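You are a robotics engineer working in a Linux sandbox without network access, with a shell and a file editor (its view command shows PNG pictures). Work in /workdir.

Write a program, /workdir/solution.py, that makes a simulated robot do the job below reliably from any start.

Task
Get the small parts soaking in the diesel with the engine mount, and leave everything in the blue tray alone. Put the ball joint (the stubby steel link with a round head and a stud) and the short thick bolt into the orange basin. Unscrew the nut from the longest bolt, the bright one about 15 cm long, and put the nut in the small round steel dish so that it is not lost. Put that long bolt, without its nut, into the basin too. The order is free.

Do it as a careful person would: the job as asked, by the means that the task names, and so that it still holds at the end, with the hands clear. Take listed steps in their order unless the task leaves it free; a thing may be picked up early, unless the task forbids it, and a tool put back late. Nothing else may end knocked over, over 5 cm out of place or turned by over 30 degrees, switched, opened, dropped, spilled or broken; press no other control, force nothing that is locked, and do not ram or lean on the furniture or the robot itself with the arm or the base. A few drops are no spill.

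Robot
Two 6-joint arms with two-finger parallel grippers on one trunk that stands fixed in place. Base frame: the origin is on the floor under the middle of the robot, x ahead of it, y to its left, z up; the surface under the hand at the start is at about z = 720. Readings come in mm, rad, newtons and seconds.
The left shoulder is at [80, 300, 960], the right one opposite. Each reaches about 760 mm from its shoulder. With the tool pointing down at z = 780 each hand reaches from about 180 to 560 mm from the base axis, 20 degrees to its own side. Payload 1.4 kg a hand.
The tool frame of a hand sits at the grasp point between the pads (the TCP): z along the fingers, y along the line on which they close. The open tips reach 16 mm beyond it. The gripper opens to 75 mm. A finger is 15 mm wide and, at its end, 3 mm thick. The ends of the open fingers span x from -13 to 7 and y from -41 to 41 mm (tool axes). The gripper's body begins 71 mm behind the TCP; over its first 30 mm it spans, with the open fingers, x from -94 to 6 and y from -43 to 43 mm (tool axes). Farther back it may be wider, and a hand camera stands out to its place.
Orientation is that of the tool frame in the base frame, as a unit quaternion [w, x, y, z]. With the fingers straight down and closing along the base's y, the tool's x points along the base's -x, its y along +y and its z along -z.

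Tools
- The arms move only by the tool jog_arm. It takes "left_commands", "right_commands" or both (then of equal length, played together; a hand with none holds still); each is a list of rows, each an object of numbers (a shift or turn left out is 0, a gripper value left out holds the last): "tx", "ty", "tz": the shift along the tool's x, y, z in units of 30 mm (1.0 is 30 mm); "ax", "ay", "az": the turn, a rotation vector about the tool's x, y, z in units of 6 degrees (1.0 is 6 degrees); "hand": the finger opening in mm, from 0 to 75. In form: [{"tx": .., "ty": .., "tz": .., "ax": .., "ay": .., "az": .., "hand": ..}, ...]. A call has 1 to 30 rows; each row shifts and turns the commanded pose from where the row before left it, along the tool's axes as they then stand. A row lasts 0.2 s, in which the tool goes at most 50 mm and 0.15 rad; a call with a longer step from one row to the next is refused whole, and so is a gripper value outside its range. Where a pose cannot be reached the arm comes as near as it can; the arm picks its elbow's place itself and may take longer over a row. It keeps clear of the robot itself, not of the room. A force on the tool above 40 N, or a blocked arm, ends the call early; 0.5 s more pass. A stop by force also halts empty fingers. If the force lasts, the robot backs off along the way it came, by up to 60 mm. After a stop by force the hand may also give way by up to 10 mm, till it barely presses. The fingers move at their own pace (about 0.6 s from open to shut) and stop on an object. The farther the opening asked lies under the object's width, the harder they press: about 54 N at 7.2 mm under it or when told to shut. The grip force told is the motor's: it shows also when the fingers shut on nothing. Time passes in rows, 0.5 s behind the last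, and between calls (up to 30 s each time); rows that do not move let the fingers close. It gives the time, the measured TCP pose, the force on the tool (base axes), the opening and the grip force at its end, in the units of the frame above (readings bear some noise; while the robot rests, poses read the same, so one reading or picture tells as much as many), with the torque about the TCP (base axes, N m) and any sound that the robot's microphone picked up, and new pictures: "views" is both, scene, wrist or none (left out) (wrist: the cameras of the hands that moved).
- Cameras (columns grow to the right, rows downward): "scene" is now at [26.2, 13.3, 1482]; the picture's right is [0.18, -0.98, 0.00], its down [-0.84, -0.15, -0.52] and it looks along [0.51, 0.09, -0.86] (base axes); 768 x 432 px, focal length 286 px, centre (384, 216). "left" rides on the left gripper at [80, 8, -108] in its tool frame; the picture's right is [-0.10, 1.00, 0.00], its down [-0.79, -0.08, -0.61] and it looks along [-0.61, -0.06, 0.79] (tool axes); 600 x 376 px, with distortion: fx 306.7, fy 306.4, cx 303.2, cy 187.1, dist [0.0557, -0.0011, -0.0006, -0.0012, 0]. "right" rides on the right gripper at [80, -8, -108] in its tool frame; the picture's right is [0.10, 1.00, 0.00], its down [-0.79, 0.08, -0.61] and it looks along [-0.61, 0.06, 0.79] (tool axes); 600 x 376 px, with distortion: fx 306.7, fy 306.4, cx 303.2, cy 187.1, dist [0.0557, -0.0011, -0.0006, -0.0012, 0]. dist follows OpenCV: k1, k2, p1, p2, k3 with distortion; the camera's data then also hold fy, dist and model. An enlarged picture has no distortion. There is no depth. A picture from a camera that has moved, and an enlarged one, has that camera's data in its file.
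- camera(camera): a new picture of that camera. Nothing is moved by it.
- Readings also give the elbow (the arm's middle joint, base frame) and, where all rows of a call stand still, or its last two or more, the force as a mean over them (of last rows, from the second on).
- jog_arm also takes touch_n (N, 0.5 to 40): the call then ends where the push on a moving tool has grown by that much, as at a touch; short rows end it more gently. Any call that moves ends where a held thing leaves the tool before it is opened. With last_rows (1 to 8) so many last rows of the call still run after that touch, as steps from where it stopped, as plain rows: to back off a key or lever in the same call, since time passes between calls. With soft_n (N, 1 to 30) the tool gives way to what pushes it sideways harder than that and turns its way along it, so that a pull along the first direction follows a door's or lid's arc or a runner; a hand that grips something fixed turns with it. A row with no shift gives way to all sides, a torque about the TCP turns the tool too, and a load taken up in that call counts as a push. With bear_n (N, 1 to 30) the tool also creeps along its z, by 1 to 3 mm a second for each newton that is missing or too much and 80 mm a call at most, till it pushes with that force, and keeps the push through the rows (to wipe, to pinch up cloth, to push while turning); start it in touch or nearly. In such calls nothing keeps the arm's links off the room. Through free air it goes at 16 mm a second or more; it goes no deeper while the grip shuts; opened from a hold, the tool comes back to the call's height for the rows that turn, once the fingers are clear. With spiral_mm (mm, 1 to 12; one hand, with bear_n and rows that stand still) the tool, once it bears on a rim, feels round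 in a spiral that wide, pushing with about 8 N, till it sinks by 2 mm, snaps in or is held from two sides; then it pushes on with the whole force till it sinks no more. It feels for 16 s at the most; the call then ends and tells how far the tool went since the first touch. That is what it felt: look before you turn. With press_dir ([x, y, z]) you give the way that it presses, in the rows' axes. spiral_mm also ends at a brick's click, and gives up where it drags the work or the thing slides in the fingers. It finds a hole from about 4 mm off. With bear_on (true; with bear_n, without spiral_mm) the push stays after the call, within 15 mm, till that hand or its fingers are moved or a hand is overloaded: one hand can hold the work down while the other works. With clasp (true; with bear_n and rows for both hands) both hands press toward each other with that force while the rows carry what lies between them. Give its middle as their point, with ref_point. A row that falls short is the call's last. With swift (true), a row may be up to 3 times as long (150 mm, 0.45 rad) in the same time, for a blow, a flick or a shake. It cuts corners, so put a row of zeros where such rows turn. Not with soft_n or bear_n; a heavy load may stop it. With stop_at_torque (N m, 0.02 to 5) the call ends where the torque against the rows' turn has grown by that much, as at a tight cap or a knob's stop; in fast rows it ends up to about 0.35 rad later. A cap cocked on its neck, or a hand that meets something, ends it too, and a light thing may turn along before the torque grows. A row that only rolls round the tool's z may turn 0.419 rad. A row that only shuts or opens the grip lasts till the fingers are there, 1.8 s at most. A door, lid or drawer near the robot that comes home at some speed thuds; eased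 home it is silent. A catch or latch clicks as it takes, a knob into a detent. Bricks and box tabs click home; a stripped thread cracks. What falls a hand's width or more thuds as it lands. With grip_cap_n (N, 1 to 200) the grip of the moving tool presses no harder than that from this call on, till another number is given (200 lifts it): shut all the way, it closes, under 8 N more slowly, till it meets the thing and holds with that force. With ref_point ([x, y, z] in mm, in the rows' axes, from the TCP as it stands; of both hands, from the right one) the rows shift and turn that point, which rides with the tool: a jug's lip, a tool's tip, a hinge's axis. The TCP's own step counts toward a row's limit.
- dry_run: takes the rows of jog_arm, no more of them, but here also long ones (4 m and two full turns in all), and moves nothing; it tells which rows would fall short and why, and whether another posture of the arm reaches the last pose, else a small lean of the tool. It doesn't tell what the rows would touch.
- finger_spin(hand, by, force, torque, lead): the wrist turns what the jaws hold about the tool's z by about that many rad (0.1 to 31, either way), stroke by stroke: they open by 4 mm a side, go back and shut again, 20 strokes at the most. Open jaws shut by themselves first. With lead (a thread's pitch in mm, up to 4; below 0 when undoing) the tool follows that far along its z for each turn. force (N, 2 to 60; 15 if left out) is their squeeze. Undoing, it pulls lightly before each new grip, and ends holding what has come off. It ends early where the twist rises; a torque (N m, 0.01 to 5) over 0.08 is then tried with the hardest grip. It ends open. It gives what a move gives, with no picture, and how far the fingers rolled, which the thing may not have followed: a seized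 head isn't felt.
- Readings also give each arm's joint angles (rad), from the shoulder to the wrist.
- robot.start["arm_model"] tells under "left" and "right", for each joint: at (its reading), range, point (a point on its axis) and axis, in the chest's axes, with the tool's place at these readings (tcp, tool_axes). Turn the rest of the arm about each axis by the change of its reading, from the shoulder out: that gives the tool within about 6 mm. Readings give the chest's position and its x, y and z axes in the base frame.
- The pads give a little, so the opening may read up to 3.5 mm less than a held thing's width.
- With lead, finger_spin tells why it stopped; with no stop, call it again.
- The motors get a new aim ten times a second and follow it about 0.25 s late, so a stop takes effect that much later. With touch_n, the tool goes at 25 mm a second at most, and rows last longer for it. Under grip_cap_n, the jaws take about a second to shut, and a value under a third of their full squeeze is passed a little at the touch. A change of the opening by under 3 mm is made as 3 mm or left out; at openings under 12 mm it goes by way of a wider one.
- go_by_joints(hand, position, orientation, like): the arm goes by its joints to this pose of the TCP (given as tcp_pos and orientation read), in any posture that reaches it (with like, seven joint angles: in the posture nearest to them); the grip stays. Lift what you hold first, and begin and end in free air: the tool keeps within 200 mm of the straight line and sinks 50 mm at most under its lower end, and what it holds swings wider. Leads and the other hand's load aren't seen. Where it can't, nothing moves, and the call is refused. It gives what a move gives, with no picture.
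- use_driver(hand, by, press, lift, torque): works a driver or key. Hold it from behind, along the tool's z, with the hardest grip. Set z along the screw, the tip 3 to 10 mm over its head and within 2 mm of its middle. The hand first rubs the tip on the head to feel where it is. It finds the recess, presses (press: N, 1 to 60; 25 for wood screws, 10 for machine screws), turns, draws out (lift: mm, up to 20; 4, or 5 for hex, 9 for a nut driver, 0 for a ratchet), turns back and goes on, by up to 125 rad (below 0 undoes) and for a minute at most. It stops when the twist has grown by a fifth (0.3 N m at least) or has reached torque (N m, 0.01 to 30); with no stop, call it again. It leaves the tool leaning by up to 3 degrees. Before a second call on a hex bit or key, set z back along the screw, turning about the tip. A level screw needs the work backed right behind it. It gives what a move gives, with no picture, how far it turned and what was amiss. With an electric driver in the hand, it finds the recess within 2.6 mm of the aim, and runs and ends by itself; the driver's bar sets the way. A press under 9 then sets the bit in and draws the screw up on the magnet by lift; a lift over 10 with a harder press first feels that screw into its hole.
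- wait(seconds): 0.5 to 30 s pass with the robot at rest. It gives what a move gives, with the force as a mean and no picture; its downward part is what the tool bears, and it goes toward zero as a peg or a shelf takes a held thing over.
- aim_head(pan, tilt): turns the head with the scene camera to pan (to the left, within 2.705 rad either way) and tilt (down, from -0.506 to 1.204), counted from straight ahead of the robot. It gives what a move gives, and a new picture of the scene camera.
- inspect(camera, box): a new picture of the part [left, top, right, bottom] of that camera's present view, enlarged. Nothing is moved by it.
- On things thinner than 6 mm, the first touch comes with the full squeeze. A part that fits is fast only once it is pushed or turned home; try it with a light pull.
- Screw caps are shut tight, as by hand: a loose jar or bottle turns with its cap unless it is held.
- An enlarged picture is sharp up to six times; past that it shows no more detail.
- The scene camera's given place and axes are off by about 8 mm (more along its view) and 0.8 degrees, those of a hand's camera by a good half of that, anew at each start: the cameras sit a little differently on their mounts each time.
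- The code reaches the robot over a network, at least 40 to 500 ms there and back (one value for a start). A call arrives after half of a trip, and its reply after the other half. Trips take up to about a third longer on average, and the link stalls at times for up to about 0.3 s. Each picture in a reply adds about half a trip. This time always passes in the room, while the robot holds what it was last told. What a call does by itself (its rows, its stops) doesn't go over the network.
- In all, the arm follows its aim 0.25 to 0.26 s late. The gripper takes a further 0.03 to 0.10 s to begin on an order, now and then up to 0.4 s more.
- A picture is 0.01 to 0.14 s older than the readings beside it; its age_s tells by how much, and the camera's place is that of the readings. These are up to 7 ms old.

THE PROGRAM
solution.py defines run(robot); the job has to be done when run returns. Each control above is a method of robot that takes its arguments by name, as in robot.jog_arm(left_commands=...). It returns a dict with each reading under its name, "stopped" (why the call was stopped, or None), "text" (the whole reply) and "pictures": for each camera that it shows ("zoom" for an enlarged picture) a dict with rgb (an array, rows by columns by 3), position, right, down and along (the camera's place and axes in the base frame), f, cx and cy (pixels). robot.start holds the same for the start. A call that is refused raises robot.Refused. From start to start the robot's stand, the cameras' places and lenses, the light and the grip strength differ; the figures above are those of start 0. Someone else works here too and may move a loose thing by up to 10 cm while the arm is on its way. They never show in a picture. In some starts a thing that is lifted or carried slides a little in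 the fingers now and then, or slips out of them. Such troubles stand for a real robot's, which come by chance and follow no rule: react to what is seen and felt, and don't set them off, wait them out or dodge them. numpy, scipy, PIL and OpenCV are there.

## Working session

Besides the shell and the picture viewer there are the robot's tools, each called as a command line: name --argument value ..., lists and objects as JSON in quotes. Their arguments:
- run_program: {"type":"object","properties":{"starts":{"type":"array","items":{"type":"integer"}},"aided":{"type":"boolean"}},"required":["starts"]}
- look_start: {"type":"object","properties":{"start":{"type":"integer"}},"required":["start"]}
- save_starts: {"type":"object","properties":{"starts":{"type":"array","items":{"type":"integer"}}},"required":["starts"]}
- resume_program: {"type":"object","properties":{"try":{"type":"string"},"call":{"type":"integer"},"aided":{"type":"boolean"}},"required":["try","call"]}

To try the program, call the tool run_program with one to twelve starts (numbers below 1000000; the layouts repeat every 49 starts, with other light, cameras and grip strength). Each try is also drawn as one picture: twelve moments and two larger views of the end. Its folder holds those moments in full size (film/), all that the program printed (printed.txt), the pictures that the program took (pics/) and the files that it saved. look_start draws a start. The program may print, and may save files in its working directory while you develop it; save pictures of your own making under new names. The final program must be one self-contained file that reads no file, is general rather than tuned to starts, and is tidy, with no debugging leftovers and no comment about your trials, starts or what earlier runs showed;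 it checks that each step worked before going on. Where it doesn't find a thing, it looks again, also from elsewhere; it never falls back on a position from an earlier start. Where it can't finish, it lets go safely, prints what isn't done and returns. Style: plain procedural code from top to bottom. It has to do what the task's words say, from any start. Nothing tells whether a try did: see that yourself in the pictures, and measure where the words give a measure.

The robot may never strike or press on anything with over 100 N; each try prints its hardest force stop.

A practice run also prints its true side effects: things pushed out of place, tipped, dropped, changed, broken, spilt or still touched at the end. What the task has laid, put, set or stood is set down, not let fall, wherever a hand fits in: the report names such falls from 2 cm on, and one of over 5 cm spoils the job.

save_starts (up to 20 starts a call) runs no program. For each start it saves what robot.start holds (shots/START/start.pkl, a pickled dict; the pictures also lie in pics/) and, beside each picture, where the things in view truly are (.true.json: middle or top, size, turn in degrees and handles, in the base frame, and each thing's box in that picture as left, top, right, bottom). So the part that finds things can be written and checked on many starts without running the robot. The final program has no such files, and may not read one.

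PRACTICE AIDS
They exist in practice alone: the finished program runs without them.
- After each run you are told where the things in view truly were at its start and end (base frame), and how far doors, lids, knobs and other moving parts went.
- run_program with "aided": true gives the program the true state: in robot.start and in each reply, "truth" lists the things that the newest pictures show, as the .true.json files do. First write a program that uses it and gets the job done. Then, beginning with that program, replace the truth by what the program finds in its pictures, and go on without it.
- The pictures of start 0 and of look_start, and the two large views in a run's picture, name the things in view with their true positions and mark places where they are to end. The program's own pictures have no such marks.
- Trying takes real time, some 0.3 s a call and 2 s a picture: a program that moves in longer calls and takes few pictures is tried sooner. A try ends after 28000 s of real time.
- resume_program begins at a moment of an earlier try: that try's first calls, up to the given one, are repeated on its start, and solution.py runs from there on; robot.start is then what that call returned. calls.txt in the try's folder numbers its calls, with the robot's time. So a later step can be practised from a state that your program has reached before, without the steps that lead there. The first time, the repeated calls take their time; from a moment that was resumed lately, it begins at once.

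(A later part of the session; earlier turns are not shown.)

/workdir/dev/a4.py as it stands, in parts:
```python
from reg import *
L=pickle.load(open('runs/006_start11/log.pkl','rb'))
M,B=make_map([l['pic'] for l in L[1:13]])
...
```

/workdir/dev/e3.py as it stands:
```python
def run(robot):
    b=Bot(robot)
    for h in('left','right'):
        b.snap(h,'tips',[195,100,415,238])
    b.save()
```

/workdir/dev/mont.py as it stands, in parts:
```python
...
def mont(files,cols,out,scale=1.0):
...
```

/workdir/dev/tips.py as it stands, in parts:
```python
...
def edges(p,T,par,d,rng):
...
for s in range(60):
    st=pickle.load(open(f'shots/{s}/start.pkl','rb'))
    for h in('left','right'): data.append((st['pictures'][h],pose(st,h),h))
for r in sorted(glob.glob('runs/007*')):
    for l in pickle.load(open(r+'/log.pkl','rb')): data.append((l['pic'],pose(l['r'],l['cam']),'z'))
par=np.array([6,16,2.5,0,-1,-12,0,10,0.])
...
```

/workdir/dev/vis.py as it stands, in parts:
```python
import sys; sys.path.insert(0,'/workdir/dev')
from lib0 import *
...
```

View /tmp/m.png

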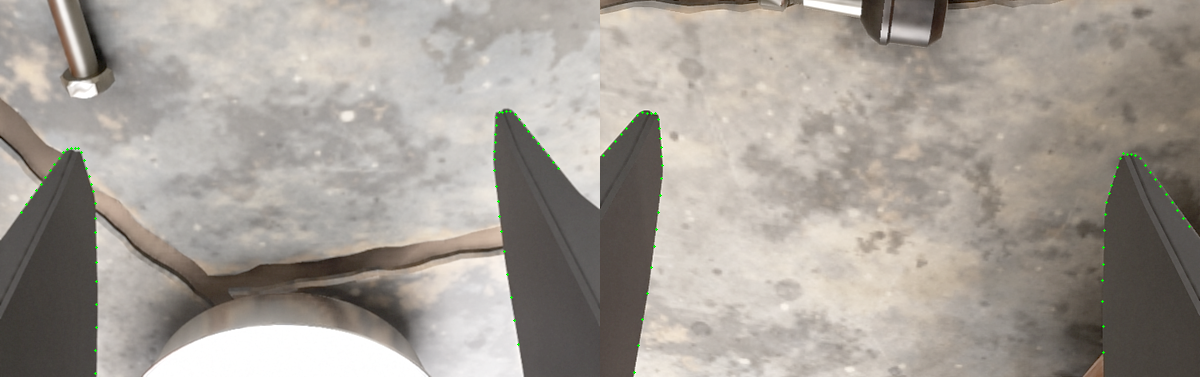

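```bash
mkdir -p /workdir/src; cd /workdir/src; cat > 10_head.py <<'E'
"""Puts the ball joint, the short bolt and the long bolt in the basin, and the long bolt's nut in the dish.

Lengths are in mm.  A pose is a 4 x 4 matrix in the base frame.
"""
import itertools

import cv2
import numpy as np
from scipy.ndimage import map_coordinates
from scipy.optimize import least_squares
from scipy.spatial.transform import Rotation

BENCH = 720.0
HANDS = ("left", "right")
SIDE = {"left": 1, "right": -1}
DOWN = np.diag([-1.0, 1.0, -1.0])
UP = np.array([0.0, 0.0, 1.0])
TIP = 16.0

# What the program has read, measured and done so far; filled by run().
S = {}


# ---------------------------------------------------------------- geometry

def turn(vector):
    return cv2.Rodrigues(np.asarray(vector, float))[0]


def turn_of(matrix):
    return Rotation.from_matrix(matrix).as_rotvec()


def about(axis, degrees):
    return turn(np.eye(3)["xyz".index(axis)] * np.radians(degrees))


def frame(place=(0, 0, 0), axes=np.eye(3)):
    pose = np.eye(4)
    pose[:3, :3], pose[:3, 3] = axes, place
    return pose


def inverse(pose):
    return frame(-pose[:3, :3].T @ pose[:3, 3], pose[:3, :3].T)


def carry(pose, points):
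    return np.asarray(points, float) @ pose[:3, :3].T + pose[:3, 3]


def shifted(pose, shift):
    return frame(pose[:3, 3] + shift, pose[:3, :3])


def backed(pose, distance):
    return pose @ frame((0, 0, -distance))


def nudged(pose, change):
    """The pose shifted by change[:3] and turned about its own origin by change[3:]."""
    return frame(pose[:3, 3] + change[:3], turn(change[3:]) @ pose[:3, :3])


def change_between(a, b):
    return np.r_[b[:3, 3] - a[:3, 3], turn_of(b[:3, :3] @ a[:3, :3].T)]


def distance(a, b):
    return np.linalg.norm(a[:3, 3] - b[:3, 3])


def unit(vectors):
    return vectors / np.linalg.norm(vectors, axis=-1, keepdims=True)


def heading(vector):
    return np.degrees(np.arctan2(vector[1], vector[0]))


E
cat > 20_arm.py <<'E'
# ---------------------------------------------------------------- arm model

def chain(hand, joints):
    """The tool's pose, the joints' axes and the joints' places at these joint angles."""
    model = S["model"][hand]
    axes, places = np.zeros((7, 3)), np.zeros((7, 3))
    rotation, shift = np.eye(3), S["chest"]
    for i in range(7):
        axes[i], places[i] = rotation @ model["axis"][i], rotation @ model["point"][i] + shift
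        rotation = rotation @ turn(model["axis"][i] * (joints[i] - model["at"][i]))
        shift = places[i] - rotation @ model["point"][i]
    return frame(rotation @ model["tcp"] + shift, rotation @ model["tool_axes"].T), axes, places


def posture(hand, pose, seed=None, spare=0.1):
    """Joint angles that reach the pose with some travel to spare, or None."""
    model = S["model"][hand]
    low, high = model["range"].T + np.outer([1, -1], spare * (np.arange(7) != 2))
    low[3] += 0.3 + 2 * spare
    joints = np.array([0, 0.6, 0, 1.6, 0.5, 1.57, 0]) if seed is None else seed
    for _ in range(30):
        tool, axes, places = chain(hand, joints + S["offsets"][hand])
        miss = change_between(tool, pose) * [1, 1, 1, 200, 200, 200]
        if np.linalg.norm(miss) < 0.1:
            return joints
        rate = np.vstack([np.cross(axes, tool[:3, 3] - places).T, 200 * axes.T])
        step = rate.T @ np.linalg.solve(rate @ rate.T + 25 * np.eye(6), miss)
        joints, before = np.clip(joints + step * min(1, 0.5 / np.abs(step).max()), low, high), joints
        if np.abs(joints - before).max() < 1e-5:
            break
    return None


def joints_of(hand):
    return np.array(S["reading"][hand + "_joint angles"])


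def opening(hand):
    return S["reading"][hand + "_gripper_width"]


def read_pose(hand):
    w, x, y, z = S["reading"][hand + "_orientation"]
    return frame(S["reading"][hand + "_tcp_pos"], Rotation.from_quat([x, y, z, w]).as_matrix())


def correction(hand, joints, offsets):
    """What takes the pose that the motors report to the pose that the hand really has."""
    return chain(hand, joints + offsets)[0] @ inverse(chain(hand, joints)[0])


def hand_pose(hand):
    return correction(hand, joints_of(hand), S["offsets"][hand]) @ read_pose(hand)


# ---------------------------------------------------------------- clearance

def strut(a, b, radius, end_radius=None):
    """Balls (x, y, z, radius) that fill a rod from a to b."""
    count = 2 + int(np.linalg.norm(np.subtract(b, a)) / max(radius, 12))
    return np.linspace([*a, radius], [*b, end_radius or radius], count)


def gripper_balls(hand, width):
    rods = [strut((-8, -28, -86), (-8, 28, -86), 17), strut((-80, -28, -86), (-80, 28, -86), 17),
            strut((-44, 0, -110), (-44, 0, -165), 36), strut((-15, 0, -120), (80, 0, -118), 10),
            [[88, 8 * SIDE[hand], -118, 22]]]
    for side in (1, -1):
        tip, root = side * (width / 2 + 2), side * (width / 2 + 16)
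        rods += [strut((2, tip, 8), (-6, root, -62), 4, 14), strut((-8, tip, 8), (-78, root, -62), 4, 14),
                 strut((-6, root, -62), (-78, root, -62), 14), strut((-8, 28 * side, -86), (-80, 28 * side, -86), 17)]
    return np.vstack(rods)


def placed_balls(pose, balls):
    return np.c_[carry(pose, balls[:, :3]), balls[:, 3]]


def arm_balls(hand, joints, width):
    tool, _, places = chain(hand, joints + S["offsets"][hand])
    wrist = carry(tool, (-44, 0, -165))
    return np.vstack([placed_balls(tool, gripper_balls(hand, width)), strut(places[3], places[4], 45),
                      strut(places[4], places[5], 40), strut(wrist, wrist + 1.5 * (places[5] - wrist), 36)])


def gap_to_bowl(balls, middle, profile):
    """Distances of balls from a wall of revolution, given as (radius, height) corners."""
    points = np.c_[np.linalg.norm(balls[:, :2] - middle, axis=1), balls[:, 2] - BENCH][:, None]
    start, along = np.array(profile[:-1], float), np.diff(profile, axis=0)
    part = np.clip(((points - start) * along).sum(2) / (along ** 2).sum(1), 0, 1)
    return np.linalg.norm(points - start - part[..., None] * along, axis=2).min(1) - balls[:, 3]


def gap_to_mount(balls):
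    inside = carry(inverse(S["mount"]), balls[:, :3])
    gaps = [np.linalg.norm(np.maximum(np.maximum(low - inside, inside - high), 0), axis=1) for low, high in MOUNT_BLOCKS]
    return np.min(gaps, axis=0) - balls[:, 3]


def clearance(balls):
    """The least distance of the balls from the room; fingertips may come down to what they work on."""
    bulky = balls[balls[:, 3] > 7]
    gaps = [gap_to_mount(balls), gap_to_bowl(bulky, S["basin"], BASIN_WALL) - 4, bulky[:, 2] - bulky[:, 3] - BENCH + 10]
    if "dish" in S:
        gaps.append(gap_to_bowl(balls, S["dish"], DISH_WALL))
    return np.concatenate(gaps).min()


def room_at(hand, pose, width, seed=None):
    """The arm's clearance with the tool at this pose; far below zero if it is out of reach."""
    joints = posture(hand, pose, seed)
    return -1000 if joints is None else clearance(arm_balls(hand, joints, width))


# ---------------------------------------------------------------- motion

def act(tool, **arguments):
    S["reading"] = getattr(S["robot"], tool)(**arguments)
    return S["reading"]


def follow(hand, poses, pace, **options):
    """Leads the command through these poses, as the motors count them.  False if it was stopped."""
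    rows, aim = [], S["aim"][hand]
    for pose in poses:
        change = change_between(aim, pose)
        count = int(max(np.linalg.norm(change[:3]) / pace, np.linalg.norm(change[3:]) / 0.12)) + 1
        for _ in range(count):
            step = np.r_[change[:3] @ aim[:3, :3] / 30, np.degrees(change[3:]) @ aim[:3, :3] / 6] / count
            rows.append(dict(zip(("tx", "ty", "tz", "ax", "ay", "az"), step.tolist())))
            aim = nudged(aim, change / count)
    rows += [{"tz": 0.0}] * 2
    for first in range(0, len(rows), 30):
        stopped = act("jog_arm", **{hand + "_commands": rows[first:first + 30]}, **options)["stopped"]
        if stopped:
            break
    lag = change_between(read_pose(hand), aim)
    lost = stopped or np.linalg.norm(lag[:3]) > 20 or np.linalg.norm(lag[3:]) > 0.06
    S["aim"][hand] = read_pose(hand) if lost else aim
    return not stopped


def as_read(hand, pose):
    joints = posture(hand, pose, joints_of(hand), spare=0.02)
    if joints is None:
        raise RuntimeError("the %s hand cannot reach a pose that it needs" % hand)
    return inverse(correction(hand, joints, S["offsets"][hand])) @ pose


def settle(hand, pose, within, tries=5):
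    """Takes up the lag of the soft joints."""
    wanted = as_read(hand, pose)
    for _ in range(tries):
        lag = change_between(read_pose(hand), wanted)
        if np.linalg.norm(lag[:3]) < within and np.linalg.norm(lag[3:]) < 0.02:
            return
        aim = nudged(S["aim"][hand], 0.8 * lag)
        if distance(aim, wanted) > 15 or not follow(hand, [aim], 10):
            return


def line(hand, pose, pace=25, within=None, **options):
    """Moves the tool straight to the pose.  False if it was stopped on the way."""
    arrived = follow(hand, [as_read(hand, pose)], pace, **options)
    if arrived and within:
        settle(hand, pose, within)
    return arrived


def sweep(start, end):
    count = 2 + int(np.abs(end - start).max() / 0.06)
    return list(np.linspace(start, end, count)[1:])


def lifted_postures(hand, joints, height):
    """The posture with the tool raised to the height, drawn in towards the shoulder if it has to be."""
    pose = chain(hand, joints + S["offsets"][hand])[0]
    rise = max(0, height - pose[2, 3])
    inward = unit((S["model"][hand]["point"][0] - pose[:3, 3]) * [1, 1, 0])
    found = [posture(hand, shifted(pose, rise * (UP + slant * inward)), joints, 0.03) for slant in (0, 0.3, 0.7)]
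    return [raised for raised in found if raised is not None][:1] or [joints]


def travel(hand, pose, within=None):
    """Swings the arm to the pose by the lowest way that keeps it and its load clear of everything."""
    start, end = joints_of(hand), posture(hand, pose, spare=0.03)
    if end is None:
        raise RuntimeError("the %s hand cannot reach a pose that it needs" % hand)
    other = HANDS[1 - HANDS.index(hand)]
    other_balls = arm_balls(other, joints_of(other), opening(other))

    def room(joints):
        balls = arm_balls(hand, joints, opening(hand))
        apart = np.linalg.norm(balls[:, None, :3] - other_balls[:, :3], axis=2) - balls[:, 3:] - other_balls[:, 3]
        gaps = [clearance(balls), apart.min(), balls[:, 2].min() - BENCH]
        if S["load"][hand] is not None:
            load = placed_balls(chain(hand, joints + S["offsets"][hand])[0], S["load"][hand])
            gaps += [gap_to_mount(load).min(), gap_to_bowl(load, S["basin"], BASIN_WALL).min(),
                     gap_to_bowl(load, S["dish"], DISH_WALL).min(), (load[:, 2] - load[:, 3]).min() - BENCH]
        return min(gaps)

    needed, ways = min(22, room(start) - 3, room(end) - 3), []
    for height in (0, 830, 880, 920, 960, 1010):
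        stops = [start] + lifted_postures(hand, start, height) + lifted_postures(hand, end, height) + [end]
        way = [joints for a, b in zip(stops, stops[1:]) if np.abs(a - b).max() > 1e-3 for joints in sweep(a, b)]
        ways.append((min(map(room, way), default=needed), way))
        if ways[-1][0] >= needed:
            break
    gap, way = max(ways, key=lambda entry: entry[0])
    if gap < min(needed, 5):
        raise RuntimeError("there is no clear way for the %s hand" % hand)
    if not follow(hand, [chain(hand, joints)[0] for joints in way], 45 if S["load"][hand] is None else 28):
        raise RuntimeError("the %s arm was stopped on its way" % hand)
    if within:
        settle(hand, pose, within)


def set_grip(hand, width):
    act("jog_arm", **{hand + "_commands": [{"hand": float(width)}] * 4})
    return opening(hand)


def parking_pose(hand):
    return frame((300, 520 * SIDE[hand], 960), about("z", 45 * SIDE[hand]) @ DOWN)


def park(hand):
    if distance(hand_pose(hand), parking_pose(hand)) > 40:
        travel(hand, parking_pose(hand))


E
cat > 30_cam.py <<'E'
# ---------------------------------------------------------------- cameras

def view_from(picture):
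    axes = np.array([picture["right"], picture["down"], picture["along"]], float).T
    return {"rgb": picture["rgb"], "pose": frame(picture["position"], turn(turn_of(axes))),
            "focal": np.array([picture["f"], picture.get("fy", picture["f"])]),
            "centre": np.array([picture["cx"], picture["cy"]]), "dist": picture.get("dist")}


def pixels(view, points):
    seen = carry(inverse(view["pose"]), points)
    flat = seen[..., :2] / np.maximum(seen[..., 2:], 1e-3)
    if view["dist"] is not None:
        k1, k2, p1, p2, _ = view["dist"]
        x, y = np.clip(flat[..., 0], -2, 2), np.clip(flat[..., 1], -2, 2)
        r2 = x * x + y * y
        gain = 1 + r2 * (k1 + r2 * k2)
        flat = np.stack([x * gain + 2 * p1 * x * y + p2 * (r2 + 2 * x * x),
                         y * gain + p1 * (r2 + 2 * y * y) + 2 * p2 * x * y], -1)
    return flat * view["focal"] + view["centre"]


def on_level(pose, rays, height):
    """Where rays, given in a camera's own axes, meet the level plane at this height."""
    rays = rays @ pose[:3, :3].T
    return pose[:3, 3] + rays * ((height - pose[2, 3]) / rays[..., 2:])


def plain_view(camera):
    """The camera's lens and its best known pose, without a new picture."""
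    pose = nudged(S["lens"]["scene"]["pose"], S["head_error"]) if camera == "scene" else hand_pose(camera) @ S["eye"][camera]
    return dict(S["lens"][camera], pose=pose)


def look(camera, points=None):
    """A new picture; with points, the enlarged part of the camera's view that holds them."""
    plain = plain_view(camera)
    if points is None:
        picture = S["robot"].camera(camera=camera)["pictures"][camera]
    else:
        size = np.array(plain["rgb"].shape[1::-1])
        spots = pixels(plain, points)
        low, high = np.clip(spots.min(0), 0, size), np.clip(spots.max(0), 0, size)
        half = size / 2 * np.clip(((high - low) / size).max(), 1 / 6, 1)
        middle = np.clip((low + high) / 2, half, size - half)
        box = np.r_[middle - half, middle + half].round().astype(int).tolist()
        picture = S["robot"].inspect(camera=camera, box=box)["pictures"]["zoom"]
    view = dict(view_from(picture), pose=plain["pose"], camera=camera)
    view["free"] = np.full(view["rgb"].shape[:2], 255, np.uint8)
    if camera != "scene":
        for side in (1, -1):
            finger = (FINGER_HULL + [0, opening(camera) / 2, 0]) * [1, side, 1]
            corners = pixels(view, carry(hand_pose(camera), finger)).astype(np.int32)
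            cv2.fillConvexPoly(view["free"], cv2.convexHull(corners), 0)
        body = pixels(view, carry(hand_pose(camera), BODY_HULL)).astype(np.int32)
        cv2.fillConvexPoly(view["free"], cv2.convexHull(body), 0)
    return view


def area_around(middle, reach):
    return np.array([middle[0] - reach, middle[0] + reach, middle[1] - reach, middle[1] + reach]).round()


def corners_of(area, height):
    return [(x, y, height) for x in area[:2] for y in area[2:]]


def area_grid(area, height, step):
    x, y = np.meshgrid(np.arange(area[0], area[1], step), np.arange(area[2], area[3], step), indexing="ij")
    return np.stack([x, y, np.full_like(x, height)], -1)


def plan_view(views, area, height, step):
    """The pictures as seen from straight above (rows along x, columns along y), and where they show anything."""
    grid = area_grid(area, height, float(step))
    image, seen = np.zeros(grid.shape, np.uint8), np.zeros(grid.shape[:2], bool)
    for view in views:
        spots = pixels(view, grid).astype(np.float32)
        fineness = np.median(np.linalg.norm(np.diff(spots[::8, ::8], axis=1), axis=2)) / 8
        rgb = cv2.GaussianBlur(view["rgb"], (0, 0), max(0.3, 0.4 * fineness))
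        free = cv2.remap(view["free"], spots, None, cv2.INTER_LINEAR) == 255
        image[free] = cv2.remap(rgb, spots, None, cv2.INTER_LINEAR)[free]
        seen |= free
    return image, seen


def brightness(rgb):
    return np.log(cv2.cvtColor(rgb, cv2.COLOR_RGB2GRAY).astype(np.float32) + 15)


def blur(image, width):
    return cv2.GaussianBlur(image, (0, 0), width)


def blur_seen(image, seen, width):
    weight = seen.astype(np.float32)
    return blur(image * weight, width) / np.maximum(blur(weight, width), 1e-3)


def peak(scores):
    return np.array(np.unravel_index(scores.argmax(), scores.shape))


# ---------------------------------------------------------------- calibration

def fingertip_shift(hand):
    """How far the fingertips appear from where they should, in the tool's axes."""
    tool = hand_pose(hand)
    view = look(hand, carry(tool, [(0, y, z) for y in (-52, 52) for z in (-5, 25)]))
    light = blur(brightness(view["rgb"]), 1.0)
    reach = int(0.1 * view["focal"][0])
    slope_v, slope_u = (np.pad(slope, 3 * reach) for slope in np.gradient(light))
    outlines, normals, spots = [], [], []
    for side in (1, -1):
        corners = (FINGERTIP + [0, opening(hand) / 2, 0]) * [1, side, 1]
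        marks = np.vstack([np.linspace(a, b, 6, endpoint=False) for a, b in zip(corners, corners[1:])] + [corners[-1]])
        along = unit(np.diff(pixels(view, carry(tool, marks)), axis=0))
        outlines.append((marks[1:] + marks[:-1]) / 2)
        normals.append(side * along[:, ::-1] * [-1, 1])
        expected, score = pixels(view, carry(tool, outlines[-1])), 0
        for (u, v), normal in zip(expected.round().astype(int) + 2 * reach, normals[-1]):
            window = np.s_[v:v + 2 * reach + 1, u:u + 2 * reach + 1]
            score = score + np.tanh(8 * (slope_u[window] * normal[0] + slope_v[window] * normal[1]))
        spots.append(expected + peak(score)[::-1] - reach)
    outline, normal, spot = np.vstack(outlines), np.vstack(normals), np.vstack(spots)
    shift = least_squares(lambda d: (pixels(view, carry(tool, outline + d)) - spot).ravel(), np.zeros(3)).x
    across = pixels(view, carry(tool, outline + shift))[:, None] + normal[:, None] * np.arange(-5, 5.1, 0.25)[:, None]
    rise = np.gradient(map_coordinates(light, across[..., ::-1].transpose(2, 0, 1), order=1, mode="nearest"), axis=1)
    edge = across[np.arange(len(across)), rise.argmax(1)]
    return least_squares(lambda d: ((pixels(view, carry(tool, outline + d)) - edge) * normal).sum(1),
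                         shift, loss="soft_l1").x


def stone_pattern(image, seen):
    light = brightness(image)
    return (blur_seen(light, seen, 1) - blur_seen(light, seen, 7)) * seen


def match_bench(view, pattern):
    """Rays of a hand camera and the spots of the bench's pattern that they show, or None."""
    first, half = view["pose"], 18
    for reach in (45, 6):
        image, seen = plan_view([view], BENCH_AREA, BENCH, 1)
        grid = area_grid(BENCH_AREA, BENCH, 1.0)
        seen &= np.linalg.norm(grid - view["pose"][:3, 3], axis=2) < 1.7 * (view["pose"][2, 3] - BENCH)
        own = stone_pattern(image, seen)
        usable = cv2.erode(seen.astype(np.uint8), np.ones((2 * half + 1,) * 2), borderValue=0)
        cells = 12 * np.argwhere(usable[::12, ::12])
        padded, pairs = np.pad(pattern, half + reach), []
        for i, j in cells[::1 + len(cells) // 250]:
            window = padded[i:i + 2 * (half + reach) + 1, j:j + 2 * (half + reach) + 1]
            scores = cv2.matchTemplate(window, own[i - half:i + half + 1, j - half:j + half + 1], cv2.TM_CCOEFF_NORMED)
            a, b = peak(scores)
            if scores[a, b] > 0.5 and 0 < min(a, b) and max(a, b) < 2 * reach:
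                fine = [(s[0] - s[2]) / (2 * (s[0] + s[2] - 2 * s[1]) - 1e-9)
                        for s in (scores[a - 1:a + 2, b], scores[a, b - 1:b + 2])]
                pairs.append((grid[i, j], grid[i, j] + [a + fine[0] - reach, b + fine[1] - reach, 0]))
        if len(pairs) < 20:
            return None
        here, there = np.array(pairs).transpose(1, 0, 2)
        agree = cv2.findHomography(here[:, :2], there[:, :2], cv2.RANSAC, 0.7 + reach / 25)[1].ravel() > 0
        if agree.sum() < 20:
            return None
        rays, spots = carry(inverse(view["pose"]), here[agree]), there[agree]
        fit = least_squares(lambda d: np.r_[(on_level(nudged(first, d), rays, BENCH) - spots).ravel(), d / POSE_SCALE / 50],
                            np.zeros(6), x_scale=POSE_SCALE)
        view = dict(view, pose=nudged(first, fit.x))
    thin = 1 + len(rays) // 60
    return rays[::thin], spots[::thin]


def calibrate(tiles):
    """Measures the errors of the cameras' mounts and of the joints' zeros from views of the bench."""
    pattern, sights = stone_pattern(*plan_view(tiles, BENCH_AREA, BENCH, 1)), []
    head = plain_view("scene")["pose"]
    for hand in HANDS:
        side, shifts = SIDE[hand], []
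        set_grip(hand, 75)
        for number, (x, y, z, yaw, pitch, lean) in enumerate(CALIBRATION_POSES):
            axes = about("x", lean * side) @ about("y", pitch) @ about("z", yaw * side) @ DOWN
            pose = frame((S["basin"][0] + x, S["basin"][1] + y * side, z), axes)
            if room_at(hand, pose, 75) < 25:
                continue
            travel(hand, pose)
            if len(shifts) < 3:
                shifts.append(fingertip_shift(hand))
            match = match_bench(look(hand), pattern)
            if match:
                sights.append((hand, joints_of(hand), read_pose(hand), match[0], carry(inverse(head), match[1])))
        if sum(sight[0] == hand for sight in sights) < 3:
            raise RuntimeError("the %s camera cannot be matched to the bench" % hand)
        S["eye"][hand] = shifted(S["eye"][hand], -np.median(shifts, axis=0))
        park(hand)

    def unpack(errors, hand):
        own = errors[6:15] if hand == "left" else errors[15:24]
        twist = frame((6, 0, TIP), turn(own[6:])) @ frame((-6, 0, -TIP))
        return np.insert(own[:6], 2, 0), twist @ S["eye"][hand]

    def misfit(scaled):
        errors, misses = scaled * spread, [scaled]
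        scene = nudged(head, errors[:6])
        for (hand, joints, read, rays, scene_rays), play in zip(sights, errors[24:].reshape(-1, 6)):
            offsets, eye = unpack(errors, hand)
            pose = nudged(correction(hand, joints, offsets) @ read, play) @ eye
            misses.append((on_level(pose, rays, BENCH) - on_level(scene, scene_rays, BENCH))[:, :2].ravel() / 0.7)
        return np.concatenate(misses)

    spread = np.r_[[7] * 3, [0.01] * 3, ([0.015] * 3 + [0.035] * 3 + [0.006] * 3) * 2, ([0.8] * 3 + [0.002] * 3) * len(sights)]
    errors = least_squares(misfit, np.zeros(len(spread)), max_nfev=6).x * spread
    S["head_error"] = errors[:6]
    for hand in HANDS:
        S["offsets"][hand], S["eye"][hand] = unpack(errors, hand)
    for tile in tiles:
        tile["pose"] = plain_view("scene")["pose"]


E
cat > 15_const.py <<'E'
E
python3 - <<'E'
s=open('/workdir/src/10_head.py').read()
s=s.replace('''TIP = 16.0
''','''POSE_SCALE = np.array([1, 1, 1, 0.005, 0.005, 0.005])

# The gripper in its tool frame; a finger's y counts outward from its pad.
TIP = 16.0
FINGERTIP = np.array([(6, 6.3, -4.3), (6, 2.8, 15.7), (6, 0, 15.7), (-4.6, 0, 15.7), (-14.7, 0.1, 5.7), (-28.7, 0.9, -10.3)])
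FINGER_HULL = np.array([(7, -1, 17), (7, 4, 17), (-6, -1, 17), (9, 34, -71), (9, -1, -71), (-94, -1, -71)])
BODY_HULL = np.array([(x, y, -68) for x in (10, -94) for y in (-80, 80)])

# The vessels' walls as (radius, height over the bench), and the engine mount as blocks behind its front plate.
BASIN_WALL = [(90, 7), (120, 19), (140, 32), (180, 75), (212, 128)]
DISH_WALL = [(66, 4), (74, 42)]
MOUNT_BLOCKS = np.array([[(0, -42, 0), (58, 42, 70)], [(0, -64, 55), (84, 64, 142)]], float)

BENCH_AREA = np.array([250, 750, -560, 560])

# Views of the bench beside the basin: x and y from the basin's middle, z, and the tool's yaw, pitch and lean.
CALIBRATION_POSES = [(-240, 330, 820, 0, 0, 0), (-220, 330, 930, 0, 10, 0), (-190, 400, 860, -70, 0, 0),
                     (-190, 330, 880, 70, 0, 0), (-210, 420, 880, 0, -15, 25), (-210, 290, 900, 0, -15, -25)]
''')
open('/workdir/src/10_head.py','w').write(s)
E
rm 15_const.py
```

```text
(no output)
```

```bash
cd /workdir/src; cat > 40_find.py <<'E'
# ---------------------------------------------------------------- finding things

def edge_field(light, floor=0.05):
    """Two channels that tell the direction of the edges, whichever side is the brighter."""
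    along_x, along_y = np.gradient(light)
    strength = along_x ** 2 + along_y ** 2 + floor ** 2
    return np.dstack([(along_x ** 2 - along_y ** 2) / strength, 2 * along_x * along_y / strength])


def correlate(image, template):
    """The sum of products for the template's middle at each pixel."""
    half = template.shape[0] // 2
    padded = cv2.copyMakeBorder(image, half, half, half, half, cv2.BORDER_CONSTANT)
    return cv2.matchTemplate(padded, template.astype(np.float32), cv2.TM_CCORR)


def ring_score(image, seen, radius):
    """For each pixel, the share of a circle round it that runs along edges."""
    x, y = np.mgrid[-radius - 4:radius + 5, -radius - 4:radius + 5]
    weight, angle = np.exp(-(np.hypot(x, y) - radius) ** 2 / 2), 2 * np.arctan2(y, x)
    field = edge_field(blur(brightness(image), 0.7)) * cv2.erode(seen.astype(np.uint8), np.ones((5, 5)))[..., None]
    return correlate(field, np.dstack([np.cos(angle), np.sin(angle)]) * (weight / weight.sum())[..., None])


def orange(image):
    red, green, blue = blur(image, 1).astype(np.float32).transpose(2, 0, 1) + 10
    return (red > 1.35 * green) & (red > 1.8 * blue)


def find_basin():
    """Finds the basin and the engine mount in it."""
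    area, (radius, height) = np.array([300, 1100, -600, 600]), BASIN_WALL[-1]
    image, seen = plan_view([look("scene")], area, BENCH + height, 2)
    x, y = np.mgrid[-110:111, -110:111]
    wall = (np.hypot(x, y) > 70) & (np.hypot(x, y) < 100)
    colour = correlate((orange(image) & seen).astype(np.float32), wall / wall.sum())
    if colour.max() < 0.3:
        return False
    area = area_around(area[::2] + 2 * peak(colour), 270)
    view = look("scene", corners_of(area_around(area[::2] + 270, 235), BENCH + height))
    image, seen = plan_view([view], area, BENCH + height, 1)
    rim = (ring_score(image, seen, radius + 2) + ring_score(image, seen, radius - 8))[230:310, 230:310]
    S["basin"], S["basin_view"] = area[::2] + 230 + peak(rim), view

    area = area_around(S["basin"], 190)
    image, _ = plan_view([view], area, BENCH + MOUNT_BLOCKS[1, 1, 2], 1)
    white = np.log(image.min(2).astype(np.float32) + 15)
    ridges = np.minimum(cv2.morphologyEx(blur(white, 0.8), cv2.MORPH_TOPHAT, np.ones((11, 11))), 0.7)
    x, y, best = *np.mgrid[-90:91, -90:91], (0,)
    for yaw in range(-90, 90, 3):
        deep, wide = np.tensordot(about("z", -yaw)[:2, :2], [x, y], 1)
        plates = []
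        for depth in (4, 53):
            bar = (abs(deep - depth) < 3) & (abs(wide) < 60)
            border = (abs(deep - depth) < 9) & (abs(wide) < 70) & ~bar
            plates.append(correlate(ridges, bar / bar.sum() - border / border.sum()))
        scores = np.minimum(*plates)[90:290, 90:290]
        best = max(best, (scores.max(), yaw, *(area[::2] + 90 + peak(scores))))
    note("basin", S["basin"], colour.max(), rim.max(), "mount", best)
    if best[0] < 0.1:
        return False
    S["mount"] = frame((*best[2:], BENCH), about("z", best[1]))
    return True


def find_dish(view, area):
    radius, height = DISH_WALL[-1]
    image, seen = plan_view([view], area, BENCH + height, 1)
    scores = ring_score(image, seen & ~orange(image), radius)
    note("dish", area[::2] + peak(scores), scores.max())
    if scores.max() < 0.25:
        return False
    S["dish"] = area[::2] + peak(scores)
    return True


def steel_features(light, seen=None):
    """Edge direction, darkness and highlights of a plan view at 0.5 mm a pixel, brought to 1 mm a pixel."""
    light = blur(light, 0.8)
    matt = cv2.morphologyEx(light, cv2.MORPH_OPEN, cv2.getStructuringElement(cv2.MORPH_ELLIPSE, (13, 13)))
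    around = blur(matt, 20) if seen is None else blur_seen(matt, seen, 20)
    features = np.dstack([edge_field(light), 1.5 * np.clip(around - matt, -0.3, 0.6), 2 * np.clip(light - matt - 0.3, 0, 0.8)])
    if seen is not None:
        features *= cv2.erode(seen.astype(np.uint8), np.ones((7, 7)))[..., None]
    return np.ascontiguousarray(blur(features, 1.8)[::2, ::2])


def sketch(name, yaw, side):
    """The features that a part lying at this yaw shows from above."""
    half = int(max(np.hypot(*end) for piece in PARTS[name]["pieces"] for end in piece[:2])) + 16
    grid = np.mgrid[-2 * half:2 * half + 1, -2 * half:2 * half + 1] / 2
    spots = np.tensordot(grid, about("z", yaw)[:2, :2], (0, 0)) * [1, side]
    grey, body = np.zeros(grid.shape[1:], np.float32), np.zeros(grid.shape[1:], np.float32)
    for start, end, radius, finish in PARTS[name]["pieces"]:
        along = np.subtract(end, start)
        share = (spots - start) @ along / (along @ along)
        across = (spots - start) @ (unit(along)[::-1] * [-1, 1]) / radius
        inside = (share >= 0) & (share <= 1) & (abs(across) <= 1)
        dark, shine, width = FINISHES[finish]
        grey[inside], body[inside] = dark + shine * np.exp(-(across[inside] / width) ** 4), 1
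    return steel_features(np.log(15 + np.where(body > 0, grey, 110 * (1 - 0.6 * blur(body, 6)))))


def find_part(name, views, area, allowed=None):
    """The best fit of a lying part in these pictures: its score and its pose."""
    height = BENCH + PARTS[name]["height"]
    image, seen = plan_view(views, area, height, 0.5)
    features = steel_features(brightness(image), seen)
    spots = area_grid(area, height, 1.0)
    allowed = np.ones(spots.shape[:2], bool) if allowed is None else allowed(spots)

    def fit(yaw, side):
        template = sketch(name, yaw, side)
        weight = np.minimum(1, 4 * blur(np.linalg.norm(template, axis=2), 2))
        energy = correlate((features ** 2).sum(2), weight)
        own = (template ** 2).sum()
        scores = 2 * correlate(features, template) / (np.maximum(energy, 0) + own) * allowed
        return float(scores.max()), yaw, side, tuple(peak(scores))

    best = max(fit(yaw, side) for yaw in range(0, 360, 8) for side in PARTS[name]["sides"])
    score, yaw, side, cell = max(fit(best[1] + change, best[2]) for change in np.arange(-6, 6.1, 1.5))
    note(name, "score", round(score, 2), "at", spots[cell], "yaw", yaw, "side", side)
    return score, frame(spots[cell], about("z", yaw) @ about("x", 90 - 90 * side))


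def survey():
    """Enlarged pictures of the bench within the arms' reach."""
    return [look("scene", corners_of([x, x + 250, y - 190, y + 190], BENCH)) for x in (500, 280) for y in (-360, 360, 0)]


def on_open_bench(spots):
    balls = np.c_[spots.reshape(-1, 3), np.zeros(spots.size // 3)]
    free = np.linalg.norm(balls[:, :2] - S["basin"], axis=1) > BASIN_WALL[-1][0] - 40
    for pose, reach in S["lying"].values():
        free &= np.linalg.norm(balls[:, None, :3] - carry(pose, reach), axis=2).min(1) > 14
    return free.reshape(spots.shape[:2])


E
python3 - <<'E'
s=open('/workdir/src/10_head.py').read()
s=s.replace('''BENCH_AREA =''','''# The parts as round pieces (from, to, radius, finish) in their own plane, x pointing to the threaded tip.
HEAD_AND_SHANK = [((-73, 0), (-66.5, 0), 9.3, "hex"), ((-66.5, 0), (45, 0), 5, "smooth"), ((45, 0), (73, 0), 5, "thread")]
PARTS = {
    "long bolt": {"pieces": HEAD_AND_SHANK + [((45, 0), (53, 0), 9.3, "hex")], "height": 8.5, "sides": [1]},
    "short bolt": {"pieces": [((-14.5, 0), (-2, 0), 5, "smooth"), ((-2, 0), (21, 0), 5, "thread"),
                              ((-21, 0), (-14.5, 0), 9.3, "hex")], "height": 7, "sides": [1]},
    "ball joint": {"pieces": [((0, -12), (0, 9), 13.5, "black"), ((0, 9), (0, 14), 10, "black"),
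                              ((12, 0), (27, 0), 6.3, "smooth"), ((27, 0), (58, 0), 5, "thread"),
                              ((37, 0), (45, 0), 8.7, "hex"), ((0, 14), (0, 33), 5.7, "smooth"),
                              ((0, 33), (0, 48), 4.5, "thread"), ((0, 38), (0, 46), 7.3, "hex")],
                   "height": 11, "sides": [1, -1]},
}
# A finish's grey, and the strength and relative width of its highlight.
FINISHES = {"smooth": (45, 140, 0.45), "thread": (45, 0, 1), "black": (25, 0, 1), "hex": (55, 105, 0.55)}

BENCH_AREA =''')
open('/workdir/src/10_head.py','w').write(s)
E
cat > 80_begin.py <<'E'
def begin(robot):
    """Reads the robot's own data, clears the head camera's view and calibrates."""
    start = robot.start
    S.update(robot=robot, reading=start, chest=np.array(start["chest position"], float), head_error=np.zeros(6),
             model={hand: {key: np.array(value, float) for key, value in start["arm_model"][hand].items()} for hand in HANDS},
             offsets={hand: np.zeros(7) for hand in HANDS}, load={hand: None for hand in HANDS}, lying={},
             lens={camera: view_from(picture) for camera, picture in start["pictures"].items()})
    S["aim"] = {hand: read_pose(hand) for hand in HANDS}
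    S["eye"] = {hand: inverse(read_pose(hand)) @ S["lens"][hand]["pose"] for hand in HANDS}
    for hand in HANDS:
        line(hand, shifted(hand_pose(hand), 70 * UP), 45)
        line(hand, parking_pose(hand), 45)
    S["lens"]["scene"] = view_from(act("aim_head", pan=0.0, tilt=1.0)["pictures"]["scene"])
    if not (find_basin() or find_basin()):
        raise RuntimeError("the basin with the engine mount was not found")
    tiles = survey()
    calibrate(tiles)
    return tiles


E
cd /workdir; cat > dev/hooks.py <<'E'


# ======== development hooks
import pickle, time
np.set_printoptions(precision=2, suppress=True, linewidth=170)
LOG = []
def note(*a):
    print("[%.0f]" % S["reading"]["clock"], *[round(float(x), 2) if isinstance(x, (float, np.floating)) else (tuple(round(float(y), 2) for y in x) if isinstance(x, tuple) else x) for x in a])
_look = look
def look(camera, points=None):
    v = _look(camera, points)
    import sys
    LOG.append(dict(v, tag=sys._getframe(1).f_code.co_name, clock=S["reading"]["clock"], hands={h: hand_pose(h) for h in HANDS}, widths={h: opening(h) for h in HANDS}))
    return v
def checkpoint(name):
    d = {k: v for k, v in S.items() if k not in ("robot",)}
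    d["reading"] = {k: v for k, v in d["reading"].items() if k != "pictures"}
    pickle.dump(d, open("S_%s.pkl" % name, "wb")); note("checkpoint", name, "calls", CALLS[0])
CALLS = [0]
def count_calls(robot):
    class P:
        def __getattr__(s, k):
            a = getattr(robot, k)
            if not callable(a) or k == "Refused": return a
            def f(**kw):
                CALLS[0] += 1
                r = a(**kw)
                if r.get("truth"): TRUTH.update({t["name"]: t for t in r["truth"]})
                if r.get("stopped"): print("   STOPPED", k, r["stopped"])
                if "sound" in r.get("text", "") or "heard" in r.get("text", ""): print("   SOUND", [l for l in r["text"].split("\n") if "sound" in l or "heard" in l])
                return r
            return f
    return P()
TRUTH = {}
def restore(robot, path):
    S.update(pickle.load(open(path, "rb"))); S["robot"] = robot
def dump():
    for l in LOG:
        l["rgb"] = cv2.imencode(".jpg", l["rgb"], [1, 97])[1]; l["free"] = cv2.imencode(".png", l["free"])[1]
    pickle.dump(LOG, open("log.pkl", "wb"))
def run(robot):
    t = time.time(); c = time.process_time()
    try: trial(count_calls(robot))
    finally:
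        dump(); print("real", round(time.time() - t), "cpu", round(time.process_time() - c))
E
cat > dev/build.sh <<'E'
#!/bin/bash
# build.sh trial.py : development build
cd /workdir
cat src/*.py | sed 's/^def run(robot)/def real_run(robot)/' > dev/prog.py
cat dev/hooks.py >> dev/prog.py
cat dev/prog.py $1 > solution.py
python3 -m py_compile solution.py
E
chmod +x dev/build.sh
cat > dev/t1.py <<'E'
def trial(robot):
    tiles=begin(robot)
    note('head',S['head_error'][:3],np.degrees(S['head_error'][3:]))
    for h in HANDS: note(h,np.degrees(S['offsets'][h]),S['eye'][h][:3,3])
    find_basin()
    find_dish(look('scene',corners_of([450,900,0,500],760)),np.array([450,900,0,500]))
    for n in PARTS:
        s,p=find_part(n,tiles,np.array([280,660,-500,460]),on_open_bench)
        S['lying'][n]=(p,np.vstack([np.linspace([*a,0],[*b,0],8) for a,b,_,_ in PARTS[n]['pieces']]))
    checkpoint('cal')
E
dev/build.sh dev/t1.py
```

```text
(no output)
```

run_program --starts '[3]' --aided true

```text
start 3: the program ran to its end; ended at 100 s after 48 calls; force stops 0; side effects: none; picture: runs/008_start3/film.png
truly, at the start (base frame, mm): ball joint middle [506.0, -303.0, 730.0], turned -90.0 degrees; wash basin middle [690.0, -50.0, 789.0], turned -90.0 degrees; thick short bolt middle [439.0, -220.0, 727.0], turned -90.0 degrees; longest bolt middle [477.0, 220.0, 728.0], turned -90.0 degrees; bolt nut middle [428.0, 220.0, 728.0], turned -90.0 degrees; ball stud middle [529.0, -334.0, 732.0], turned to -0.0 degrees (shut 0.0, open 22.0); wash rag middle [649.0, -141.0, 733.0], its own corners [[620.0, -169.0, 750.0], [682.0, -170.0, 740.0], [679.0, -111.0, 724.0], [618.0, -110.0, 729.0]], 96% lying open; steel parts dish middle [720.0, 270.0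, 741.0], turned -90.0 degrees; emery paper middle [628.0, -23.0, 734.0], its own corners [[620.0, -52.0, 724.0], [659.0, -20.0, 724.0], [633.0, 7.0, 724.0], [595.0, -26.0, 730.0]], 83% lying open; engine mount middle [737.0, -47.0, 793.0], turned 120.0 degrees
truly, at the end (base frame, mm): ball joint middle [506.0, -303.0, 730.0], turned -90.0 degrees; wash basin middle [690.0, -50.0, 789.0], turned -90.0 degrees; thick short bolt middle [439.0, -220.0, 727.0], turned -90.0 degrees; longest bolt middle [477.0, 220.0, 728.0], turned -90.0 degrees; ball stud middle [529.0, -334.0, 732.0], turned to -0.0 degrees (shut 0.0, open 22.0)
truly, parts that move: ball stud turns from 0 (shut) to 22 (open) degrees: -0 at the start, -0 to -0 on the way, -0 at the end
[10] basin [669 -41] 0.75 0.83 mount (0.11, 33.0, 671.0, -55.0)
[95] head [21.1  -4.62  3.86] [-0.22 -0.73 -1.61]
[95] left [ 0.92 -1.14  0.    0.73 -4.94 -0.   -0.64] [  78.46    9.53 -106.51]
[95] right [-0.47 -0.16  0.   -0.36 -1.22  1.94  4.47] [  87.6    -7.23 -109.62]
[95] basin [713 -64] 0.75 0.66 mount (0.15, 30.0, 713.0, -83.0)
[95] dish [738 258] 0.67
[95] long bolt score 0.77 at [521.  213.  728.5] yaw -1.5 side 1
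[95] short bolt score 0.7 at [ 451. -227.  727.] yaw 174.5 side 1
[95] ball joint score 0.48 at [ 538. -313.  731.] yaw 177.5 side 1
[95] checkpoint cal calls 48
real 171 cpu 41
```

```bash
cd /workdir; cat > dev/off.py <<'E'
import sys; sys.path.insert(0,'/workdir/dev')
import prog
from prog import *
import json,glob
def note(*a): print(*a)
prog.note=note
def save(im,f='/tmp/m.png'): cv2.imwrite(f,cv2.cvtColor(im,cv2.COLOR_RGB2BGR) if im.ndim==3 else im)
def rundir(n,s=None): return sorted(glob.glob(f'/workdir/runs/{n:03d}_start{"*" if s is None else s}'))[0]
def loadlog(d):
    L=pickle.load(open(d+'/log.pkl','rb'))
    for l in L:
        l['rgb']=cv2.imdecode(l['rgb'],1); l['free']=cv2.imdecode(l['free'],0)
    return L
def gam(im,g=0.7): return (255*(im/255.)**g).astype(np.uint8)
def grid(ims,cols,scale=1,f='/tmp/m.png'):
    from mont import mont
    mont([cv2.cvtColor(i,cv2.COLOR_RGB2BGR) for i in ims],cols,f,scale)
def label(l,i):
    im=gam(l['rgb'],0.8).copy(); cv2.putText(im,f"{i} {l['tag']} {l['clock']:.0f}",(5,15),0,0.5,(255,255,0),1); return im
def basin_true(s):
    return np.array([t for t in json.load(open(f'/workdir/shots/{s%49}/pics/000_scene.true.json'))['things'] if t['name']=='wash basin'][0]['centre'][:2])
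def init(st):
    S.update(reading=st, chest=np.array(st["chest position"], float), head_error=np.zeros(6),
             model={hand: {key: np.array(value, float) for key, value in st["arm_model"][hand].items()} for hand in HANDS},
             offsets={hand: np.zeros(7) for hand in HANDS}, load={hand: None for hand in HANDS}, lying={},
             lens={camera: view_from(picture) for camera, picture in st["pictures"].items()})
    S["eye"] = {hand: inverse(read_pose(hand)) @ S["lens"][hand]["pose"] for hand in HANDS}
E
cat > dev/a5.py <<'E'
from off import *
L=pickle.load(open('runs/006_start11/log.pkl','rb'))
tiles=[dict(view_from(l['pic']),free=np.full((432,768),255,np.uint8)) for l in L[1:13]]
head=tiles[0]['pose']
class R:
    def inspect(s,camera,box):
        p=st['pictures'][camera]; return {'pictures':{'zoom':p}}
    def camera(s,camera): return {'pictures':{camera:st['pictures'][camera]}}
def reg(v,pat):
    m=match_bench(v,pat)
    if m is None: return None
    f=least_squares(lambda d:np.r_[(on_level(nudged(v['pose'],d),m[0],BENCH)-m[1]).ravel(),d/POSE_SCALE/100],np.zeros(6),x_scale=POSE_SCALE)
    return nudged(v['pose'],f.x),m
pat=stone_pattern(*plan_view(tiles,BENCH_AREA,BENCH,1))
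A=[];B=[]
for s in range(60):
    st=pickle.load(open(f'shots/{s}/start.pkl','rb')); init(st); S['robot']=R()
    sh=np.r_[[640,-50]-basin_true(s),0]
    v=look('scene'); v['pose']=shifted(v['pose'],sh); m=match_bench(v,pat)
    if m is None: continue
    A.append(on_level(v['pose'],m[0],BENCH)); B.append(carry(inverse(head),m[1]))
print(len(A)); A=np.vstack(A);B=np.vstack(B)
f=least_squares(lambda d:np.r_[(on_level(nudged(head,d),B,BENCH)-A).ravel()/8,d/POSE_SCALE/4],np.zeros(6),x_scale=POSE_SCALE); print(f.x[:3],np.degrees(f.x[3:]))
for t in tiles: t['pose']=nudged(head,f.x)
S.update(basin=np.array([640,-50]))
for n in PARTS: find_part(n,tiles,np.array([340,560,-400,300] if n!='short bolt' else [340,450,-260,-160]))
pat=stone_pattern(*plan_view(tiles,BENCH_AREA,BENCH,1)); pickle.dump((tiles,pat),open('dev/truemap.pkl','wb'))
out=[]
for s in range(60):
    st=pickle.load(open(f'shots/{s}/start.pkl','rb')); init(st); S['robot']=R()
    sh=np.r_[[640,-50]-basin_true(s),0]
    for h in HANDS:
        v=look(h); v['pose']=shifted(v['pose'],sh); r=reg(v,pat)
        if r is None: continue
        eye=shifted(S['eye'][h],-fingertip_shift(h)); T=shifted(r[0],-sh)@inverse(eye)
        d=change_between(read_pose(h),T); out.append(np.r_[SIDE[h],d[:3],np.degrees(d[3:])])
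out=np.array(out); np.save('/tmp/err.npy',out)
for sd in(1,-1):
    o=out[out[:,0]==sd,1:]; print(len(o),o.mean(0),o.std(0)); print(np.corrcoef(o.T))
print(out[:10])
E
time python3 dev/a5.py
```

```text
60
[-13.87  -0.09   8.05] [ 0.18 -0.66 -0.28]
long bolt score 0.77 at [454.  223.  728.5] yaw 0.0 side 1
short bolt score 0.71 at [ 392. -217.  727.] yaw 176.0 side 1
ball joint score 0.48 at [ 481. -301.  731.] yaw 177.5 side 1
60 [ 0.44  2.63  1.08 -0.5  -0.4   0.04] [0.31 0.8  0.45 1.27 2.42 2.26]
[[ 1.    0.01  0.14 -0.25  0.01  0.07]
 [ 0.01  1.   -0.07  0.04 -0.16 -0.3 ]
 [ 0.14 -0.07  1.   -0.05  0.27 -0.13]
 [-0.25  0.04 -0.05  1.   -0.08 -0.25]
 [ 0.01 -0.16  0.27 -0.08  1.   -0.02]
 [ 0.07 -0.3  -0.13 -0.25 -0.02  1.  ]]
60 [ 0.74  2.95  1.58 -0.33 -0.29 -0.39] [0.39 0.64 0.4  1.16 2.39 2.36]
[[ 1.    0.07 -0.21  0.01 -0.33 -0.3 ]
 [ 0.07  1.    0.09  0.06 -0.05 -0.37]
 [-0.21  0.09  1.   -0.11  0.48 -0.05]
 [ 0.01  0.06 -0.11  1.   -0.01 -0.21]
 [-0.33 -0.05  0.48 -0.01  1.   -0.02]
 [-0.3  -0.37 -0.05 -0.21 -0.02  1.  ]]
[[ 1.    0.92  3.02  0.16 -1.71 -4.1  -1.11]
 [-1.    1.22  2.57  1.41 -0.59  0.16  0.39]
 [ 1.    0.78  3.15  0.81 -1.45 -4.4  -1.63]
 [-1.    0.98  3.27  1.46  0.83 -2.72 -0.42]
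 [ 1.    1.15  3.86  1.32 -1.54 -1.11 -1.86]
 [-1.    0.88  2.53  1.04 -1.93 -1.33  1.21]
 [ 1.    0.01  3.42  1.01  0.66 -5.84 -0.16]
 [-1.    0.8   3.52  1.86 -1.97 -2.22 -4.24]
 [ 1.    0.12  1.29  1.01 -1.73 -0.16  2.26]
 [-1.    1.14  3.12  1.87  0.71  1.37 -5.45]]
real	1m10.446s
user	1m4.797s
sys	0m7.649s
```

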